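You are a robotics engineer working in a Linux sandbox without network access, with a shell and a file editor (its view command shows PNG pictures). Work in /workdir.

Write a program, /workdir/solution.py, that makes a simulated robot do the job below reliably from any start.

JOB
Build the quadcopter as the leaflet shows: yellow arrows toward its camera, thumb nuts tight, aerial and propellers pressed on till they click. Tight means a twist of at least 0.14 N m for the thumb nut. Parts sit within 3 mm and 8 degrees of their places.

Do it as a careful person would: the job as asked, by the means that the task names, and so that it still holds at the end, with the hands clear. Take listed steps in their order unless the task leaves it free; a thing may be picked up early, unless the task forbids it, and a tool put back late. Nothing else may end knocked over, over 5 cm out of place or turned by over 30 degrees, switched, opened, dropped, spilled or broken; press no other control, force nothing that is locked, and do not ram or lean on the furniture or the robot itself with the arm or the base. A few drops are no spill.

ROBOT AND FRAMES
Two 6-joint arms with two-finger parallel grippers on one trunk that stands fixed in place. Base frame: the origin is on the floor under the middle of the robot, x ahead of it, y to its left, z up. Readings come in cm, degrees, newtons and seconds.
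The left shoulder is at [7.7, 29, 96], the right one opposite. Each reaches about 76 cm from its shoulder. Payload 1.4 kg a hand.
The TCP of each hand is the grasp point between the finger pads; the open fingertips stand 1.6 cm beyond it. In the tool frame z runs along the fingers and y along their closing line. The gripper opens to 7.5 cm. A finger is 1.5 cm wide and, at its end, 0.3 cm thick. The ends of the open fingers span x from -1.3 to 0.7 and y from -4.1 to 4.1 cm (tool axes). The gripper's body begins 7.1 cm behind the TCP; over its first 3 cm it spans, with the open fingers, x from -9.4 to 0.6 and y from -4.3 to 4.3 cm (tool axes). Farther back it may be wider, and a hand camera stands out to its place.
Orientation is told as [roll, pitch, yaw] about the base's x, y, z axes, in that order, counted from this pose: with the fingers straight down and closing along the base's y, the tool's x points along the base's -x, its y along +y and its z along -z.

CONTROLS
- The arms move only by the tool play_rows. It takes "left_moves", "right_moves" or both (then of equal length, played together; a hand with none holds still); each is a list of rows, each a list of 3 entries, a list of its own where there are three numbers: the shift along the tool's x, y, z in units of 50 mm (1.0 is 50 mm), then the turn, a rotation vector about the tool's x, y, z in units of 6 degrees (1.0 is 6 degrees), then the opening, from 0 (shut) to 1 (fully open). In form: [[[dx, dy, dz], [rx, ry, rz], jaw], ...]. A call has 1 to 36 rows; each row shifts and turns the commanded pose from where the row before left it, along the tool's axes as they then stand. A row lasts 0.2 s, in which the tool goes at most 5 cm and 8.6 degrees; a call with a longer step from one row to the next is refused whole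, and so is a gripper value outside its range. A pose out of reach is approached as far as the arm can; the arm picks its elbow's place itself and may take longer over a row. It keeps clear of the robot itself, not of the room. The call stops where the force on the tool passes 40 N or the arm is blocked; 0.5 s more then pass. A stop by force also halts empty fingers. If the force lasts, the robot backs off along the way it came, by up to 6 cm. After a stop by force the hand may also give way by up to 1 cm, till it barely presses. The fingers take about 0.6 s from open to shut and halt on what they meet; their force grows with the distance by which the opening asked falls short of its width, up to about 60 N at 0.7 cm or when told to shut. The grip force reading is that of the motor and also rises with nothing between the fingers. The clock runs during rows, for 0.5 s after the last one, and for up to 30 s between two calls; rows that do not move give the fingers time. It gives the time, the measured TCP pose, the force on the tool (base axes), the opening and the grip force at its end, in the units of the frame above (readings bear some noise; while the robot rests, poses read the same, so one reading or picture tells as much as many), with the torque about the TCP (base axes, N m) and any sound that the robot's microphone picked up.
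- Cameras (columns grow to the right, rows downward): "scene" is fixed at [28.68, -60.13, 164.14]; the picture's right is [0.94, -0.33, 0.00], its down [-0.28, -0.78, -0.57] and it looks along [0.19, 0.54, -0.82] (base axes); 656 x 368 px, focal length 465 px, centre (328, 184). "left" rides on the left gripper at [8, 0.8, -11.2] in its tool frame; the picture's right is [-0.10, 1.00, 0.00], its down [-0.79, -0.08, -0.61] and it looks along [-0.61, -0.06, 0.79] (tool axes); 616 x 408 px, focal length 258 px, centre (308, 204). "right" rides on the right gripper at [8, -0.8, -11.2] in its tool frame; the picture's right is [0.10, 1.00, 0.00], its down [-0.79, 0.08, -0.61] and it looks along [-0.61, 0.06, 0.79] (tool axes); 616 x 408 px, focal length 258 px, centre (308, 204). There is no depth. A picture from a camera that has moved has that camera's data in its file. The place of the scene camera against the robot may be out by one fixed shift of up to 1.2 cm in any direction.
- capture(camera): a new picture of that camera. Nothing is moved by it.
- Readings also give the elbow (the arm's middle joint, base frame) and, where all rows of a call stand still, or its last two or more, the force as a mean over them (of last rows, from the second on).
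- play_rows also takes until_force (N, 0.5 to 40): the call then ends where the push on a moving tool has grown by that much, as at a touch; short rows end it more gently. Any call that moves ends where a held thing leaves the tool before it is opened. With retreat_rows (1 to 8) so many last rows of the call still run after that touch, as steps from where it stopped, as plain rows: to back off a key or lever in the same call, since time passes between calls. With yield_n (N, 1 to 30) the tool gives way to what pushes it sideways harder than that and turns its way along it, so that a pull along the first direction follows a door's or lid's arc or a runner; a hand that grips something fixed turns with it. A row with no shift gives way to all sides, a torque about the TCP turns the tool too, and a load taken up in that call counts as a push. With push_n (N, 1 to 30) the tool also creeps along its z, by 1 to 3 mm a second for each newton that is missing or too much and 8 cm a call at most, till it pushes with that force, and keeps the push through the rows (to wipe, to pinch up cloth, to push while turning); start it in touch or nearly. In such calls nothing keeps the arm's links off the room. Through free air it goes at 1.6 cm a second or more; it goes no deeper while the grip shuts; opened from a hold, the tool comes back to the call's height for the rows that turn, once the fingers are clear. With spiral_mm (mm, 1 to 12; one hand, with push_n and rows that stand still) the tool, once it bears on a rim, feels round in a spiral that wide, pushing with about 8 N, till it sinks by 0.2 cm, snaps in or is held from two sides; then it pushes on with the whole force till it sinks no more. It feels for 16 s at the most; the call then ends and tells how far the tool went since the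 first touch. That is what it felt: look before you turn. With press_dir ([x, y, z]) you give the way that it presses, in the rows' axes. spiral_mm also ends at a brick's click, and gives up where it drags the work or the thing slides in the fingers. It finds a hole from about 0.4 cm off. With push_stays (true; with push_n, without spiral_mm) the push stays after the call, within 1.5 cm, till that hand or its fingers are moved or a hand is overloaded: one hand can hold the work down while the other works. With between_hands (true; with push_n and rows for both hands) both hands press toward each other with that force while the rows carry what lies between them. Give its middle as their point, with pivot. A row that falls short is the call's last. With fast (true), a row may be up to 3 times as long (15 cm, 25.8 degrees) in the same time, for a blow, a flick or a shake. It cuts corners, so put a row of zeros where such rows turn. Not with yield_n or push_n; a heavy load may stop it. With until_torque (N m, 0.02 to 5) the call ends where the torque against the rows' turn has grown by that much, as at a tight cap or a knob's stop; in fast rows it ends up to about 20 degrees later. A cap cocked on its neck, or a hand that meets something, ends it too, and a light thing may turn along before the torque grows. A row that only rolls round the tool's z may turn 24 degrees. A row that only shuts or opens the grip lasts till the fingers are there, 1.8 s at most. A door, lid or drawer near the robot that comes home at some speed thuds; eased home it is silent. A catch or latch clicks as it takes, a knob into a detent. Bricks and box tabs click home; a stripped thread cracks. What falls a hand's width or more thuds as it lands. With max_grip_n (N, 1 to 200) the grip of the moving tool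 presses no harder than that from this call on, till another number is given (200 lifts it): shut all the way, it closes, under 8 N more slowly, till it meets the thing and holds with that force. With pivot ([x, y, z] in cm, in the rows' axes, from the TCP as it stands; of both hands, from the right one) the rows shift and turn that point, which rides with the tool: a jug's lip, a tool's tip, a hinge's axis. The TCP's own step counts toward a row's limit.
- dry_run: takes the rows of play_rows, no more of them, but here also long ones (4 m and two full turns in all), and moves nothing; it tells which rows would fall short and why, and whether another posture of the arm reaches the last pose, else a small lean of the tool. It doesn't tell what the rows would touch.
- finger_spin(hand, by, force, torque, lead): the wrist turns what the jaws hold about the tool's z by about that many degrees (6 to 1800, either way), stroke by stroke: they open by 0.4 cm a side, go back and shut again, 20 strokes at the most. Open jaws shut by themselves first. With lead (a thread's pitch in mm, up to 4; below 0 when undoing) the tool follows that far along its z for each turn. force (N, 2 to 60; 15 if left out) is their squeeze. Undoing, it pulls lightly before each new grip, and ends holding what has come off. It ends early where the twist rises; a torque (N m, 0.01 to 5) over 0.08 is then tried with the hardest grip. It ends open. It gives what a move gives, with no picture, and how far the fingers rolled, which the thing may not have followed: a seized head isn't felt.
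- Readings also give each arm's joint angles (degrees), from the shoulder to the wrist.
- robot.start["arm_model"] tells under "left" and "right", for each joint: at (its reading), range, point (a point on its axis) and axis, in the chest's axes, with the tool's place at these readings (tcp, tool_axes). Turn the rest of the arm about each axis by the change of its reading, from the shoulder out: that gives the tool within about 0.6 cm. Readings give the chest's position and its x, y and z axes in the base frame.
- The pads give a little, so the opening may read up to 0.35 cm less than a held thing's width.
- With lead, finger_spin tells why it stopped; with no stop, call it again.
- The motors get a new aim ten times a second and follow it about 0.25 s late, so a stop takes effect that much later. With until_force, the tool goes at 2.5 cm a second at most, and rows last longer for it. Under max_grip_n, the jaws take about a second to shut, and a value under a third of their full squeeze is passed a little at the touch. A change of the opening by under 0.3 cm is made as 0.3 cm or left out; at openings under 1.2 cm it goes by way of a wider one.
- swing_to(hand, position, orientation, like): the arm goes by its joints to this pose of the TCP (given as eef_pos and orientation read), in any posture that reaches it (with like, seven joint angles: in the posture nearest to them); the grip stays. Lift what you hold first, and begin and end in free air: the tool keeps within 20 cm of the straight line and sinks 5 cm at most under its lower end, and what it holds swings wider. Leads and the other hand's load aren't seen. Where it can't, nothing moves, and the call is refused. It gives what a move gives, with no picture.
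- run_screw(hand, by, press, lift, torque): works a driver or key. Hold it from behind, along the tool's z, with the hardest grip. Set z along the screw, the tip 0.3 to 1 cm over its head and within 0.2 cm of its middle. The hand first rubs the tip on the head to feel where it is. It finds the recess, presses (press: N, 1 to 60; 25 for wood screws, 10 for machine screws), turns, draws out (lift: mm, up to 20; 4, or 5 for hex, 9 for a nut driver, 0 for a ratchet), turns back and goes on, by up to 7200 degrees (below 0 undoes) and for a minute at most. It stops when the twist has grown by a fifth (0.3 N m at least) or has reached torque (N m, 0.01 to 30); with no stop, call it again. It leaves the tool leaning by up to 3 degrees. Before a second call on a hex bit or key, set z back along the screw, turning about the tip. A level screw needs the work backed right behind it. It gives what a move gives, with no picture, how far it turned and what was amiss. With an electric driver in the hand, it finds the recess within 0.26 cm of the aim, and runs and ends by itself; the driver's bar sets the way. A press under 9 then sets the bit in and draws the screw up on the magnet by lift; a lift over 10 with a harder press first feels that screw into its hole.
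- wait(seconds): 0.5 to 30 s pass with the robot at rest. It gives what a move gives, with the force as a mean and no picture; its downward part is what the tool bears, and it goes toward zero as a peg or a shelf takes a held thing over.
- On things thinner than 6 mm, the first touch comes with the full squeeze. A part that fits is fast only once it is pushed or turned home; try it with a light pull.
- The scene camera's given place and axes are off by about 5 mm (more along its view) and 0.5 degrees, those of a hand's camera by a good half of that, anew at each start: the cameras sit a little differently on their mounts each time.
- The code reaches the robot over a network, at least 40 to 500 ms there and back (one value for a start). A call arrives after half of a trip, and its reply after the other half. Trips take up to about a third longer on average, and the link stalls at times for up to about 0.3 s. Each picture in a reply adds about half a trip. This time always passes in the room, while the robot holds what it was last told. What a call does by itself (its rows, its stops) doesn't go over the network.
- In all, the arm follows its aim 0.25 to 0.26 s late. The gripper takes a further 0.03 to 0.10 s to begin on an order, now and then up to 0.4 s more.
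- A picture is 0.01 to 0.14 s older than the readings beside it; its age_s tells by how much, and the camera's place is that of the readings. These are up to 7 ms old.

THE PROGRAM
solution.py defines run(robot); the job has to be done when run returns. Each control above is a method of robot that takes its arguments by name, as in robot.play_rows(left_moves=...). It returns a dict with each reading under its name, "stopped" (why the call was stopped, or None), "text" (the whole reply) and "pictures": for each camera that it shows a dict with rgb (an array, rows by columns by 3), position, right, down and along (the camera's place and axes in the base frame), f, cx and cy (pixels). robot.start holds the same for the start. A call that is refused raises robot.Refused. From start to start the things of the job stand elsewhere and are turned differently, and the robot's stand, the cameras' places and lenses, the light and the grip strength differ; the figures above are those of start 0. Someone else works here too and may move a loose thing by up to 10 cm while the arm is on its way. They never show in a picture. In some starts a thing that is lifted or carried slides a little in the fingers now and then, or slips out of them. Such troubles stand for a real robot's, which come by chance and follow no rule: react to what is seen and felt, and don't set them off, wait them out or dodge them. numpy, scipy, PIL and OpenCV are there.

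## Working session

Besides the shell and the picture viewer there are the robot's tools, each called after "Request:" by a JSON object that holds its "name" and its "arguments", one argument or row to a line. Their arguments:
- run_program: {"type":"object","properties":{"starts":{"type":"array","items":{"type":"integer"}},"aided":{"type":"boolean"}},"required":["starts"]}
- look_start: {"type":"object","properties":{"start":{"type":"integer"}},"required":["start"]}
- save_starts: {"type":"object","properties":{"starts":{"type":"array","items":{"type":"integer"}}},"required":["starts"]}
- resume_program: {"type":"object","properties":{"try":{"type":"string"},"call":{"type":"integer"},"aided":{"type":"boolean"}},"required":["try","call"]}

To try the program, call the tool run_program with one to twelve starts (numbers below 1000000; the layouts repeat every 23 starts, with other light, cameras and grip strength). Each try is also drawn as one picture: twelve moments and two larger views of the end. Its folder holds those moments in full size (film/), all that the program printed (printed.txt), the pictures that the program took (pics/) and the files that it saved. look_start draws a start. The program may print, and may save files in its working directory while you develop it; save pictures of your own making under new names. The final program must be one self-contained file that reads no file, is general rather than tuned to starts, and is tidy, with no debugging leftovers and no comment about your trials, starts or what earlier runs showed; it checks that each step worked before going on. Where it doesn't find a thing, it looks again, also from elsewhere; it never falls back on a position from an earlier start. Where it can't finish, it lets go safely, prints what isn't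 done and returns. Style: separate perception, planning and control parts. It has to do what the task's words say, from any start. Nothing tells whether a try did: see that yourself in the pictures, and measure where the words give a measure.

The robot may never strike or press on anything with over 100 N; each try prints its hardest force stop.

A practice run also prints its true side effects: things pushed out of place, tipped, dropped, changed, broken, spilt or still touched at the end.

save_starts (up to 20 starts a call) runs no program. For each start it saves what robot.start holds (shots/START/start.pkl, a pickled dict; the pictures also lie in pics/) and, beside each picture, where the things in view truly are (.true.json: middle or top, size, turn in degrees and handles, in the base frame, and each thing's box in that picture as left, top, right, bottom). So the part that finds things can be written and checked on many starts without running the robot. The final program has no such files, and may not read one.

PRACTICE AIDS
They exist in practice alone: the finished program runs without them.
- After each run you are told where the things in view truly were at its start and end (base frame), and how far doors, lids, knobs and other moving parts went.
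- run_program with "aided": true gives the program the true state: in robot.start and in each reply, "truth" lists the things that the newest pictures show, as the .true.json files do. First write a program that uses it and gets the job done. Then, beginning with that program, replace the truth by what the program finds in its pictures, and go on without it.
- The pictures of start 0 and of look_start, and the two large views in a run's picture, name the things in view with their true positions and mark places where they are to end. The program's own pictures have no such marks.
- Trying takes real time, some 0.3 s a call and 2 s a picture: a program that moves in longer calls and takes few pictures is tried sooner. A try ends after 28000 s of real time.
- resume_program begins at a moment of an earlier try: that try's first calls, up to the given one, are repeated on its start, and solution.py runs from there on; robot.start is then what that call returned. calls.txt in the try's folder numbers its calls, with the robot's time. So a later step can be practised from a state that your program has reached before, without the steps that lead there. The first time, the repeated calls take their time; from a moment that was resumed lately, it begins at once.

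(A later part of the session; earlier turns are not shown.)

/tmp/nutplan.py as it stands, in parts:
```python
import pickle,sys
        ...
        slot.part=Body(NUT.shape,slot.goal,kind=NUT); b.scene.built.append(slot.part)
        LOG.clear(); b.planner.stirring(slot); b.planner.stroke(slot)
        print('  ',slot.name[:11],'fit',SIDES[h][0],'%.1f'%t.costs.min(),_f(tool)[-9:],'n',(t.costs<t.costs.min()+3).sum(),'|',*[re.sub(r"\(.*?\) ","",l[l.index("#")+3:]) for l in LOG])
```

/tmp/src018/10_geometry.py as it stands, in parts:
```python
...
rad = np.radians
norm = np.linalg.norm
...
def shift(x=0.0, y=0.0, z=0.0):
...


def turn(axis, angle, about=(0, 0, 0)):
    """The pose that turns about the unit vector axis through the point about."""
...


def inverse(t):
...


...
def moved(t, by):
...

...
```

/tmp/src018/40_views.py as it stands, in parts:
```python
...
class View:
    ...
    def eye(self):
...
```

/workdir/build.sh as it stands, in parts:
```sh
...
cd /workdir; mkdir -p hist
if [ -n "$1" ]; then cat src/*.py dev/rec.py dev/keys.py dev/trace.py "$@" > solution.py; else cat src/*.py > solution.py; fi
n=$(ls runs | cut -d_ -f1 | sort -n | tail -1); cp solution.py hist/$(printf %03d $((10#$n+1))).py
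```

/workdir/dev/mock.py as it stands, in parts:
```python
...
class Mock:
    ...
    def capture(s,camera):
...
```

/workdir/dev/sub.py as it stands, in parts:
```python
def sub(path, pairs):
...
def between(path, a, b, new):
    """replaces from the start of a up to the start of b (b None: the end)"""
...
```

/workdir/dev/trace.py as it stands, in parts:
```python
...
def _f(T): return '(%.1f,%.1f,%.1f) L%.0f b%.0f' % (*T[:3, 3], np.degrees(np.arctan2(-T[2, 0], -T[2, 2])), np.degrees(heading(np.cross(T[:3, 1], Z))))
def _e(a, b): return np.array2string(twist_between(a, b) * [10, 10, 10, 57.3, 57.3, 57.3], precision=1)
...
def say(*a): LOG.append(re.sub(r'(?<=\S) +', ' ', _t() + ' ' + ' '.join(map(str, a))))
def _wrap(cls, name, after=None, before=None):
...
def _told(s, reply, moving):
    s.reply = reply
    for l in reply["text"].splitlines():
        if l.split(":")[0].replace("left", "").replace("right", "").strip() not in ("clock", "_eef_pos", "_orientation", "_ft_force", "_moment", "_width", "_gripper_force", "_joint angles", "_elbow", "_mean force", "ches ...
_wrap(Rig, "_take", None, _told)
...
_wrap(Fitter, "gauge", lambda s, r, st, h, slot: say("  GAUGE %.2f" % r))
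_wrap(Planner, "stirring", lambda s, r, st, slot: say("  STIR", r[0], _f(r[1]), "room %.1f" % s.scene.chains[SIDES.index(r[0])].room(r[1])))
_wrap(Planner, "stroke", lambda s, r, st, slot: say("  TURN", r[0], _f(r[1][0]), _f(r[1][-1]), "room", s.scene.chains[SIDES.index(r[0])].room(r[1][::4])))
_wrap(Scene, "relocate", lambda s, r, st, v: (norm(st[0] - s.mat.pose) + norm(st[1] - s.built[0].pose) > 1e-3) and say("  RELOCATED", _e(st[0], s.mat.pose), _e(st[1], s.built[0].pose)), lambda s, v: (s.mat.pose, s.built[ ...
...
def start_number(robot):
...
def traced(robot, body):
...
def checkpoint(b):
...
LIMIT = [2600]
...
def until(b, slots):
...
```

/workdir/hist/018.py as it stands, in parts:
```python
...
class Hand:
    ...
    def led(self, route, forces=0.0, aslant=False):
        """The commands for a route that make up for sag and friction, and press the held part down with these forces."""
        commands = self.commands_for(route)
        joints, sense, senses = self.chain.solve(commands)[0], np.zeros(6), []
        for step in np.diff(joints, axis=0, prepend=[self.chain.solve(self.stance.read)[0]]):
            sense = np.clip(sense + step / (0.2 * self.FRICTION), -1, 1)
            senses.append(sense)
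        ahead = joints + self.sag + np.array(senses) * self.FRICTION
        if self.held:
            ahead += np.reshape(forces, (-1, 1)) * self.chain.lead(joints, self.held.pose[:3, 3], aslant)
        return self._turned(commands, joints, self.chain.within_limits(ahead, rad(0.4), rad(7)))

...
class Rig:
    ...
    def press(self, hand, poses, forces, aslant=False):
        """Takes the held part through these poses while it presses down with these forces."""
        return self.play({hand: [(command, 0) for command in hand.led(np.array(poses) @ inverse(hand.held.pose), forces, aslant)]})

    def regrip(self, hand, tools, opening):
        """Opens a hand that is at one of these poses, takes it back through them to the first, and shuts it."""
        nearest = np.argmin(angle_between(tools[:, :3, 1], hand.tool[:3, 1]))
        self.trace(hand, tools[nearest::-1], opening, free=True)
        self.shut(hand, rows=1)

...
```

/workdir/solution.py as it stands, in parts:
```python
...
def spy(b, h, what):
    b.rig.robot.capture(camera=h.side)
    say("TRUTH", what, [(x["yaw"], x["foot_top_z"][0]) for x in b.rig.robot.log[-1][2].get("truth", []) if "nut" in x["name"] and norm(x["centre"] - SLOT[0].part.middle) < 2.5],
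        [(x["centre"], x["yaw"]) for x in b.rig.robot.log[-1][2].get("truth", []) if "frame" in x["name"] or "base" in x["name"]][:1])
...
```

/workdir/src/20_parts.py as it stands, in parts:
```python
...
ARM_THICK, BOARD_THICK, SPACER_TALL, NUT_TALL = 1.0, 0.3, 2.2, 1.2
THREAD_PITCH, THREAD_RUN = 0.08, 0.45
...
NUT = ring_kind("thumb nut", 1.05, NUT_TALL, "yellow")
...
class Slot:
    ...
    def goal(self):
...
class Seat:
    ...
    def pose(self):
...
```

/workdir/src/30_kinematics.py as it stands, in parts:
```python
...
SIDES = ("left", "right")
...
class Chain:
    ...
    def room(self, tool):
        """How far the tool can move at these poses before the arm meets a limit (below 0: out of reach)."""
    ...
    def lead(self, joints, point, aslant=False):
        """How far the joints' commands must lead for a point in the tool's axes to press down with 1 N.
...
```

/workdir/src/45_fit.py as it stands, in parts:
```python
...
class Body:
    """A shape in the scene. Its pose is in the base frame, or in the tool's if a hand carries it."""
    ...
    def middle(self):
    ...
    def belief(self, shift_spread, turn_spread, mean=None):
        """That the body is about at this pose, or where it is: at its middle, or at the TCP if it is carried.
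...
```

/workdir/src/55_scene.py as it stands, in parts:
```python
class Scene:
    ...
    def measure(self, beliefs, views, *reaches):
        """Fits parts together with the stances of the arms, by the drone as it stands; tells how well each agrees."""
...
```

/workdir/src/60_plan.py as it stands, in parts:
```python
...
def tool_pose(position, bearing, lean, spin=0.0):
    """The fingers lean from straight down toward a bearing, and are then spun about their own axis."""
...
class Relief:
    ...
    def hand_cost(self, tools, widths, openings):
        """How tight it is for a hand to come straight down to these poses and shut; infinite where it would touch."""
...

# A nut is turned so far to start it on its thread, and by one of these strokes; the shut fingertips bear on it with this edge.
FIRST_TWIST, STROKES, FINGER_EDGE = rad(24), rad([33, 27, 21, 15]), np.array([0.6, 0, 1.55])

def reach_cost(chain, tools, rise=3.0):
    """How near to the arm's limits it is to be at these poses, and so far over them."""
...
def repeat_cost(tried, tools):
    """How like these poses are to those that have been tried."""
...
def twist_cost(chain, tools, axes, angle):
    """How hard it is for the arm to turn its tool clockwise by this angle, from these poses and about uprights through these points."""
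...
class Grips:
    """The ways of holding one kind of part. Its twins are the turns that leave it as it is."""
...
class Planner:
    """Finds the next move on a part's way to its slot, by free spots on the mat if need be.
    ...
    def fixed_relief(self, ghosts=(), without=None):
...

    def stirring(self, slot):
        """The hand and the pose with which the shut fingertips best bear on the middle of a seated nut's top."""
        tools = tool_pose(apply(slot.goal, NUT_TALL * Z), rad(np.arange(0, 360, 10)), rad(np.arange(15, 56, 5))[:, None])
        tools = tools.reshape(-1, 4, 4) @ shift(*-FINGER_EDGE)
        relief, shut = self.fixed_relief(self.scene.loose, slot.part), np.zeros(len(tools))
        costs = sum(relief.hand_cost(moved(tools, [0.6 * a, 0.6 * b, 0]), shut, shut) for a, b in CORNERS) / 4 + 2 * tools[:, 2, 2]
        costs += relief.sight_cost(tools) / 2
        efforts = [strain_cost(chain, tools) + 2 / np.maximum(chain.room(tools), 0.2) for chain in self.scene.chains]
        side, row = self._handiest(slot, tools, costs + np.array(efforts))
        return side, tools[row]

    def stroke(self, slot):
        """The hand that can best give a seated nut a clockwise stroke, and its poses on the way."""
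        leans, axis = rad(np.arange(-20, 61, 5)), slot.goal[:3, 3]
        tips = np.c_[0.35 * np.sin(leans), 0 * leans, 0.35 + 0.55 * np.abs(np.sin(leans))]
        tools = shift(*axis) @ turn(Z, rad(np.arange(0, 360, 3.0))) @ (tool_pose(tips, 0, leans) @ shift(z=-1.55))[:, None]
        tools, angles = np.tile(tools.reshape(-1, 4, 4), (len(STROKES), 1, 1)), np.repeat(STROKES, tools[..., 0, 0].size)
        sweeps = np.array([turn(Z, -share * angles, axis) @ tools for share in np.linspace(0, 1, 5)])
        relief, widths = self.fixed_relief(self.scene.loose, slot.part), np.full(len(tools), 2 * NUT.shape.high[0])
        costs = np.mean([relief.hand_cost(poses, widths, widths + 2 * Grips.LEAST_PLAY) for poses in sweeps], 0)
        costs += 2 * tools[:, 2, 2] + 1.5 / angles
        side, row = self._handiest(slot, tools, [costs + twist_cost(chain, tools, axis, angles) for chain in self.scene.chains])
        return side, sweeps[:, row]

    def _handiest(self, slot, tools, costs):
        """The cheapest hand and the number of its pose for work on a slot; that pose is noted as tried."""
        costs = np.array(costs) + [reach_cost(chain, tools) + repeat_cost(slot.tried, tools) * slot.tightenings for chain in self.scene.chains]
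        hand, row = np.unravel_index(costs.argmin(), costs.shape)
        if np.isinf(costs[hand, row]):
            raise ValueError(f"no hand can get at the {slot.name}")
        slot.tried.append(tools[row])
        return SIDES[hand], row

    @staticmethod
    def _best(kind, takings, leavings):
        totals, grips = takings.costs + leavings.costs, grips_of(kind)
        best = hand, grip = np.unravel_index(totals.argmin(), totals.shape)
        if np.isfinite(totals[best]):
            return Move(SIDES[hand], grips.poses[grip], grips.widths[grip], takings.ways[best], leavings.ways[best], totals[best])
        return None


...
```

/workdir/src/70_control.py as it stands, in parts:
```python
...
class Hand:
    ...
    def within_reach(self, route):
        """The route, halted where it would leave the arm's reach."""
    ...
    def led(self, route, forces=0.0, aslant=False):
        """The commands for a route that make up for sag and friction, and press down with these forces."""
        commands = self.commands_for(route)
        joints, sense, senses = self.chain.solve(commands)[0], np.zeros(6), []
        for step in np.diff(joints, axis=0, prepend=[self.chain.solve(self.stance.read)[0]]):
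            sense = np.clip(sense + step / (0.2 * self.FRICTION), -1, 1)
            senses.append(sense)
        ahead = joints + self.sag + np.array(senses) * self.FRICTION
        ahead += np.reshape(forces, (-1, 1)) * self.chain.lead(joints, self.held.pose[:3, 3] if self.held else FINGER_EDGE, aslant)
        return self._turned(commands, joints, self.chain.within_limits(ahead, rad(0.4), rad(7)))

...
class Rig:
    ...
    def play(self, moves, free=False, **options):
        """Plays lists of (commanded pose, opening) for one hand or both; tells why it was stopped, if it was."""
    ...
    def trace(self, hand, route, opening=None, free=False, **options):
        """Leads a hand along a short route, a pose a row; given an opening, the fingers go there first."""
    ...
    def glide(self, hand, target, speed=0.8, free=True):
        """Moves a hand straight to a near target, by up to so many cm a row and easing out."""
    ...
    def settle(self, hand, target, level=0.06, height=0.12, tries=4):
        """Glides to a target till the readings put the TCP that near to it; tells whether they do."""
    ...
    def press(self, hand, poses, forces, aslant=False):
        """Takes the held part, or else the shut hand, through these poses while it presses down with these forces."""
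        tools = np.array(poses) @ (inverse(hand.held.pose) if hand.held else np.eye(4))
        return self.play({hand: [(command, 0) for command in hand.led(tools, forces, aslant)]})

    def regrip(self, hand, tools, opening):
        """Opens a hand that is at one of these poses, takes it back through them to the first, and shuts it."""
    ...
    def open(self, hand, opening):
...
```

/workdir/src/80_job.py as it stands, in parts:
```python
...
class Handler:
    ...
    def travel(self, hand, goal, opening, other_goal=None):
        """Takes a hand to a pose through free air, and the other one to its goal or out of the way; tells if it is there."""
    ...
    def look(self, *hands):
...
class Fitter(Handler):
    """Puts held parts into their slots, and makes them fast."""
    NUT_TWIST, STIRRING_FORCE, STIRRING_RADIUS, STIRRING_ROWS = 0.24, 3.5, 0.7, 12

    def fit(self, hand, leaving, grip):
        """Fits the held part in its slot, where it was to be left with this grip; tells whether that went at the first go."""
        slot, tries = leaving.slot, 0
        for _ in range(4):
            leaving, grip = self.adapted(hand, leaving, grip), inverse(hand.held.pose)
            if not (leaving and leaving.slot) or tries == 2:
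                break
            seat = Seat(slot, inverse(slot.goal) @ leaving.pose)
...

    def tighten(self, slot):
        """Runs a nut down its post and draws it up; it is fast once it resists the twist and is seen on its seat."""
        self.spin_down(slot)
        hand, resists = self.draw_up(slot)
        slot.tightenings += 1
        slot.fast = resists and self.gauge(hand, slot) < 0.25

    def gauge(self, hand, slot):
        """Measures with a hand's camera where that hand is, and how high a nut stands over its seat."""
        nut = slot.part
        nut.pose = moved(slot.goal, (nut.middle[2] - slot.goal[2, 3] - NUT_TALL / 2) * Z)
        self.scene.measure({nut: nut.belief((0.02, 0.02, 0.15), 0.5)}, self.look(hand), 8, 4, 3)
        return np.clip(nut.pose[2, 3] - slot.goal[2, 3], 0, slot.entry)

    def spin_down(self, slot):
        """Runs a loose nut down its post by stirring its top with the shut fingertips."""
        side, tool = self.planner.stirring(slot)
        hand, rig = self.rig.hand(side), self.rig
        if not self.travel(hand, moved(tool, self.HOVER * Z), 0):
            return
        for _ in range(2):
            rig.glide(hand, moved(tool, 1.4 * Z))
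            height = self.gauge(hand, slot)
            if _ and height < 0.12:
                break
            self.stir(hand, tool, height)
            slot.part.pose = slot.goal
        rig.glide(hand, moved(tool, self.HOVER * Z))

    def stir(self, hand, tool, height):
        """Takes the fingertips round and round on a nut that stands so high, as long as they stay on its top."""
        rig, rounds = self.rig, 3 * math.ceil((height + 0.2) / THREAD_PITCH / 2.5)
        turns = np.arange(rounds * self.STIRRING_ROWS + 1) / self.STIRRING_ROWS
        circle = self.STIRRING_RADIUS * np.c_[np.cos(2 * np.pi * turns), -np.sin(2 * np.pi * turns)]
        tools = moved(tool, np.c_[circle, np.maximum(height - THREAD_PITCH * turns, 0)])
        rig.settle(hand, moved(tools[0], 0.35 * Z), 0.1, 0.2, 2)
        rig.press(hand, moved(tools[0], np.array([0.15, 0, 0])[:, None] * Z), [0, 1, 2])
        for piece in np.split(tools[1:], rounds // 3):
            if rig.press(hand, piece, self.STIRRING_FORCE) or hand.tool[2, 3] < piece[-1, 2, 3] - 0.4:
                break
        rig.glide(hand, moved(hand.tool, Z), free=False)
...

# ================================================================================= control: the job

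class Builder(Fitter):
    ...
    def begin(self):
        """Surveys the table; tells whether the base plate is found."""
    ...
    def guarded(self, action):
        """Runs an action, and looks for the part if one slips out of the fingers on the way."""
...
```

```bash
cd /workdir && cat > /tmp/e4.py <<'E'
exec(open('/workdir/dev/sub.py').read())
between('src/60_plan.py', '''    def stirring(self, slot):''', '''    @staticmethod
    def _best(kind''', '''    def stroke(self, slot):
        """The hand that can best give a seated nut clockwise strokes, and its poses on the way; the first is noted as tried."""
        leans, axis = rad(np.arange(-20, 61, 5)), slot.goal[:3, 3]
        tips = np.c_[0.35 * np.sin(leans), 0 * leans, 0.35 + 0.55 * np.abs(np.sin(leans))]
        tools = shift(*axis) @ turn(Z, rad(np.arange(0, 360, 3.0))) @ (tool_pose(tips, 0, leans) @ shift(z=-1.55))[:, None]
        tools, rows = np.tile(tools.reshape(-1, 4, 4), (len(STROKE_ROWS), 1, 1)), np.repeat(STROKE_ROWS, tools[..., 0, 0].size)
        relief, widths = self.fixed_relief(self.scene.loose, slot.part), np.full(len(tools), 2 * NUT.shape.high[0])
        costs = np.mean([relief.hand_cost(turn(Z, -share * rows * STROKE_STEP, axis) @ tools, widths, widths + 2 * Grips.LEAST_PLAY)
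                         for share in np.linspace(0, 1, 5)], 0)
        costs += 2 * tools[:, 2, 2] + 12 / rows + repeat_cost(slot.tried, tools) * slot.tightenings
        costs = np.array([costs + reach_cost(chain, tools) + twist_cost(chain, tools, axis, rows * STROKE_STEP) for chain in self.scene.chains])
        hand, best = np.unravel_index(costs.argmin(), costs.shape)
        if np.isinf(costs[hand, best]):
            raise ValueError(f"no hand can get at the {slot.name}")
        slot.tried.append(tools[best])
        return SIDES[hand], turn(Z, -STROKE_STEP * np.arange(rows[best] + 1), axis) @ tools[best]

''')
sub('src/60_plan.py', [
('''# A nut is turned so far to start it on its thread, and by one of these strokes; the shut fingertips bear on it with this edge.
FIRST_TWIST, STROKES, FINGER_EDGE = rad(24), rad([33, 27, 21, 15]), np.array([0.6, 0, 1.55])''',
'''# A nut is turned so far to start it on its thread, and then by strokes of so many rows of this step.
FIRST_TWIST, STROKE_ROWS, STROKE_STEP = rad(24), [2, 3, 4, 5], rad(8)''')])
sub('src/70_control.py', [
('''        ahead += np.reshape(forces, (-1, 1)) * self.chain.lead(joints, self.held.pose[:3, 3] if self.held else FINGER_EDGE, aslant)
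''', '''        if self.held:
            ahead += np.reshape(forces, (-1, 1)) * self.chain.lead(joints, self.held.pose[:3, 3], aslant)
'''),
('''and press down with these forces."""''', '''and press the held part down with these forces."""'''),
('''        """Takes the held part, or else the shut hand, through these poses while it presses down with these forces."""
        tools = np.array(poses) @ (inverse(hand.held.pose) if hand.held else np.eye(4))
        return self.play({hand: [(command, 0) for command in hand.led(tools, forces, aslant)]})
''', '''        """Takes the held part through these poses while it presses down with these forces."""
        return self.play({hand: [(command, 0) for command in hand.led(np.array(poses) @ inverse(hand.held.pose), forces, aslant)]})

    def ratchet(self, hand, tools, count, opening, squeeze):
        """Takes a hand from the last of these poses back to the first with one opening and on with the other, so many times."""
        route = np.array([*tools[-2::-1], tools[0], *tools[1:], tools[-1]] * count)
        return self.play({hand: list(zip(hand.led(route), np.tile(np.repeat([opening, squeeze], len(tools)), count)))})
''')])
sub('src/80_job.py', [('''    NUT_TWIST, STIRRING_FORCE, STIRRING_RADIUS, STIRRING_ROWS = 0.24, 3.5, 0.7, 12
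''', '''    NUT_WIDTH, NUT_TWIST = 2 * NUT.shape.high[0], 0.24
    NUT_OPENING = NUT_WIDTH + 2 * Grips.LEAST_PLAY
''')])
between('src/80_job.py', '''    def tighten(self, slot):''', '''# ================================================================================= control: the job''', '''    def tighten(self, slot):
        """Runs a nut down its post and draws it up; it is fast once it resists the twist and is seen on its seat."""
        side, tools = self.planner.stroke(slot)
        hand, rig = self.rig.hand(side), self.rig
        slot.tightenings += 1
        if not self.travel(hand, moved(tools[-1], self.HOVER * Z), self.NUT_OPENING):
            return
        rig.glide(hand, moved(tools[-1], 1.9 * Z))
        height = self.gauge(hand, slot)
        rig.settle(hand, moved(tools[-1], (height + 1.2) * Z), 0.12, 0.3, 2)
        rig.settle(hand, moved(tools[-1], height * Z), 0.15, 0.2, 3)
        resists = self.run_down(hand, tools, slot.part, height) and self.draw_up(hand, tools)
        rig.trace(hand, [hand.tool], self.NUT_OPENING)
        rig.glide(hand, moved(hand.tool, self.HOVER * Z))
        slot.fast = self.gauge(hand, slot) < 0.25 and resists

    def gauge(self, hand, slot):
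        """Measures with a hand's camera where that hand is, and how high a nut stands over its seat."""
        nut = slot.part
        nut.pose = moved(slot.goal, (nut.middle[2] - slot.goal[2, 3] - NUT_TALL / 2) * Z)
        self.scene.measure({nut: nut.belief((0.02, 0.02, 0.15), 0.5)}, self.look(hand), 8, 4, 3)
        return np.clip(nut.pose[2, 3] - slot.goal[2, 3], 0, slot.entry)

    def grips_nut(self, hand):
        return abs(hand.stance.width - self.NUT_WIDTH + 0.1) < 0.3

    def run_down(self, hand, tools, nut, height):
        """Turns a nut that stands so high down to its seat, with a light grip; tells whether the fingers have kept finding it."""
        count = self.rig.ROWS // (2 * len(tools))
        advance = count * (len(tools) - 1) * STROKE_STEP * THREAD_PITCH / (2 * np.pi)
        for left in np.arange(height, -0.04, -advance):
            if self.rig.ratchet(hand, moved(tools, max(left, 0) * Z), count, self.NUT_OPENING, self.NUT_WIDTH - 0.45) or not self.grips_nut(hand):
                return False
            nut.pose = moved(nut.pose, -np.clip(left, 0, advance) * Z)
        return True

    def draw_up(self, hand, tools):
        """Gives a nut strokes with the hardest grip; tells whether two of them running have met the full twist."""
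        firm = 0
        for _ in range(12):
            self.rig.regrip(hand, tools, self.NUT_OPENING)
            if not self.grips_nut(hand):
                break
            stopped = self.rig.trace(hand, hand.within_reach(tools[1:]), until_torque=self.NUT_TWIST)
            firm = firm + 1 if stopped and "torque" in stopped else 0
            if firm == 2 or stopped and not firm:
                break
        return firm == 2


''')
sub('dev/trace.py', [('''_wrap(Planner, "stirring", lambda s, r, st, slot: say("  STIR", r[0], _f(r[1]), "room %.1f" % s.scene.chains[SIDES.index(r[0])].room(r[1])))
''', '''_wrap(Rig, "ratchet", lambda s, r, st, h, t, *a: say("     ratchet %.2f w %.2f" % (h.twist, h.stance.width), _e(t[-1], h.tool), "F", h.force, (r or "")[:40]))
'''), ('r[1][::4]', 'r[1][[0, -1]]')])
E
python3 /tmp/e4.py; cat > dev/x_nut.py <<'E'
LIMIT[0] = 330
_fixed = Planner.fixed_relief
GHOSTS = []
Planner.fixed_relief = lambda s, ghosts=(), without=None: _fixed(s, [*ghosts, *GHOSTS], without)
Fitter.holds_fast = lambda s, h: True
def spy(b, h, nut, what):
    b.rig.robot.capture(camera=h.side)
    say("TRUTH", what, [(x["yaw"], x["foot_top_z"][0], *x["centre"][:2]) for x in b.rig.robot.log[-1][2].get("truth", []) if "nut" in x["name"] and norm(x["centre"] - nut.middle) < 2.5])
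def _run_down(s, hand, tools, nut, height):
    rig, n = s.rig, len(tools) - 1
    spy(s, hand, nut, "first 0 0")
    for squeeze in (1.65, 0):
        for variant in "AABBCC":
            t = moved(tools, height * Z)
            still = 2 if variant == "C" else 1
            count = 36 // (2 * n + 2 * still)
            route = np.array([*t[-2::-1], *[t[0]] * still, *t[1:], *[t[-1]] * still] * count)
            openings = np.tile(np.repeat([s.NUT_OPENING, squeeze], n + still), count)
            if variant != "A":
                route, openings = np.array([t[-1], *route[:-1]]), np.r_[openings[:-1], squeeze]
            r = rig.play({hand: list(zip(hand.led(route), openings))})
            say("     ratchet %.2f w %.2f" % (hand.twist, hand.stance.width), _e(t[-1], hand.tool), "F", hand.force, rig.reply[hand.side + "_gripper_force"], (r or "")[:40])
            spy(s, hand, nut, "%s%.0f %d %d" % (variant, squeeze, count * n * 8, n))
            height -= count * n * 8 / 360 * 0.08
    return False
Fitter.run_down = _run_down
def run(robot):
    n = start_number(robot)
    def body(b):
        b.begin(); checkpoint(b)
        GHOSTS.extend(Body(s.kind.shape, s.goal) for step in b.steps[1:4] for s in step)
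        slot = b.steps[4][(3, 2, 3, 0)[n % 4]]
        until(b, [slot])
        if slot.part: b.guarded(lambda: b.tighten(slot))
    traced(robot, body)
E
./build.sh dev/x_nut.py; time python3 /tmp/m2.py 3 v 2>&1 | grep -v "glide\|measure\|travel" | tail -12 | cut -c1-170; sed -i 's/b.planner.stirring(slot); //' /tmp/nutplan.py; sed -i 's/^for n in (24.*/Planner.fixed_relief=_fixed\n&/' /tmp/nutplan.py; python3 /tmp/nutplan.py | grep "rear\|^[0-9]" | cut -c1-14,38-
```

```text
  96.5 #45 TRUTH A0 120 5 []
 104.7 #46 ratchet 0.00 w 2.00 [-0. -0. -0. -0. 0. 0.] F [0 0 0] 0 
 104.7 #47 TRUTH B0 120 5 []
 112.8 #48 ratchet 0.00 w 2.00 [-0. -0. -0. -0. 0. 0.] F [0 0 0] 0 
 112.8 #49 TRUTH B0 120 5 []
 119.4 #50 ratchet 0.00 w 2.00 [-0. -0. -0. -0. 0. 0.] F [0 0 0] 0 
 119.4 #51 TRUTH C0 80 5 []
 125.9 #52 ratchet 0.00 w 2.00 [-0. -0. -0. -0. 0. 0.] F [0 0 0] 0 
 125.9 #53 TRUTH C0 80 5 []
 128.9 #56 GAUGE 0.00
 128.9 #56 TIGHT front left thumb nut False [0. 0. 0. 0. 0. 0.]
129.2 []
24 [54.71 -3.1
   rear right 24 | TURN right L40 b60 L40 b28 room [3.65 5.45]
   rear left t20 | TURN left L45 b-36 L45 b-60 room [4.6 3.19]
25 [55.13 -2.5
   rear right 22 | TURN right L45 b69 L45 b37 room [3.4 6.75]
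   rear left t22 | TURN left L45 b-39 L45 b-63 room [4.72 2.89]
26 [55.02 -7.6
   rear right 27 | TURN right L35 b63 L35 b23 room [2.91 5.24]
   rear left t20 | TURN left L50 b-48 L50 b-64 room [3.5 2.07]
28 [56.61  1.1
   rear right 18 | TURN right L45 b60 L45 b36 room [2.41 4.08]
   rear left t23 | TURN left L45 b-39 L45 b-63 room [4.89 2.65]
29 [55.02 -8.3
   rear right 22 | TURN right L35 b63 L35 b23 room [3.91 6.31]
   rear left t12 | TURN right L40 b78 L40 b62 room [3.96 7.1 ]
31 [56.48 -7.8
   rear right 18 | TURN right L40 b63 L40 b31 room [3.2 6.03]
   rear left t10 | TURN right L50 b72 L50 b56 room [5.15 8.85]
32 [56.53  2.1
   rear right 15 | TURN right L45 b60 L45 b36 room [2.13 3.73]
   rear left t25 | TURN left L40 b-27 L40 b-59 room [3.63 1.94]
34 [55.92  1. 
   rear right 18 | TURN right L45 b66 L45 b34 room [2.2 4.74]
   rear left t28 | TURN left L45 b-36 L45 b-68 room [5.62 2.55]
real	0m10.189s
user	0m9.807s
sys	0m0.312s
```

```bash
cd /workdir && cat dev/x_nut.py && wc -l src/*.py && head -c 600 build.sh
```

```text
LIMIT[0] = 330
_fixed = Planner.fixed_relief
GHOSTS = []
Planner.fixed_relief = lambda s, ghosts=(), without=None: _fixed(s, [*ghosts, *GHOSTS], without)
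Fitter.holds_fast = lambda s, h: True
def spy(b, h, nut, what):
    b.rig.robot.capture(camera=h.side)
    say("TRUTH", what, [(x["yaw"], x["foot_top_z"][0], *x["centre"][:2]) for x in b.rig.robot.log[-1][2].get("truth", []) if "nut" in x["name"] and norm(x["centre"] - nut.middle) < 2.5])
def _run_down(s, hand, tools, nut, height):
    rig, n = s.rig, len(tools) - 1
    spy(s, hand, nut, "first 0 0")
    for squeeze in (1.65, 0):
        for variant in "AABBCC":
            t = moved(tools, height * Z)
            still = 2 if variant == "C" else 1
            count = 36 // (2 * n + 2 * still)
            route = np.array([*t[-2::-1], *[t[0]] * still, *t[1:], *[t[-1]] * still] * count)
            openings = np.tile(np.repeat([s.NUT_OPENING, squeeze], n + still), count)
            if variant != "A":
                route, openings = np.array([t[-1], *route[:-1]]), np.r_[openings[:-1], squeeze]
            r = rig.play({hand: list(zip(hand.led(route), openings))})
            say("     ratchet %.2f w %.2f" % (hand.twist, hand.stance.width), _e(t[-1], hand.tool), "F", hand.force, rig.reply[hand.side + "_gripper_force"], (r or "")[:40])
            spy(s, hand, nut, "%s%.0f %d %d" % (variant, squeeze, count * n * 8, n))
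            height -= count * n * 8 / 360 * 0.08
    return False
Fitter.run_down = _run_down
def run(robot):
    n = start_number(robot)
    def body(b):
        b.begin(); checkpoint(b)
        GHOSTS.extend(Body(s.kind.shape, s.goal) for step in b.steps[1:4] for s in step)
        slot = b.steps[4][(3, 2, 3, 0)[n % 4]]
        until(b, [slot])
        if slot.part: b.guarded(lambda: b.tighten(slot))
    traced(robot, body)
   224 src/10_geometry.py
   272 src/20_parts.py
   179 src/30_kinematics.py
   195 src/40_views.py
   206 src/45_fit.py
   294 src/50_find.py
   129 src/55_scene.py
   659 src/60_plan.py
   211 src/70_control.py
   512 src/80_job.py
  2881 total
#!/bin/bash
# usage: build.sh [experiment file]  -> solution.py (with tracing if an experiment is given)
cd /workdir; mkdir -p hist
if [ -n "$1" ]; then cat src/*.py dev/rec.py dev/keys.py dev/trace.py "$@" > solution.py; else cat src/*.py > solution.py; fi
n=$(ls runs | cut -d_ -f1 | sort -n | tail -1); cp solution.py hist/$(printf %03d $((10#$n+1))).py
```

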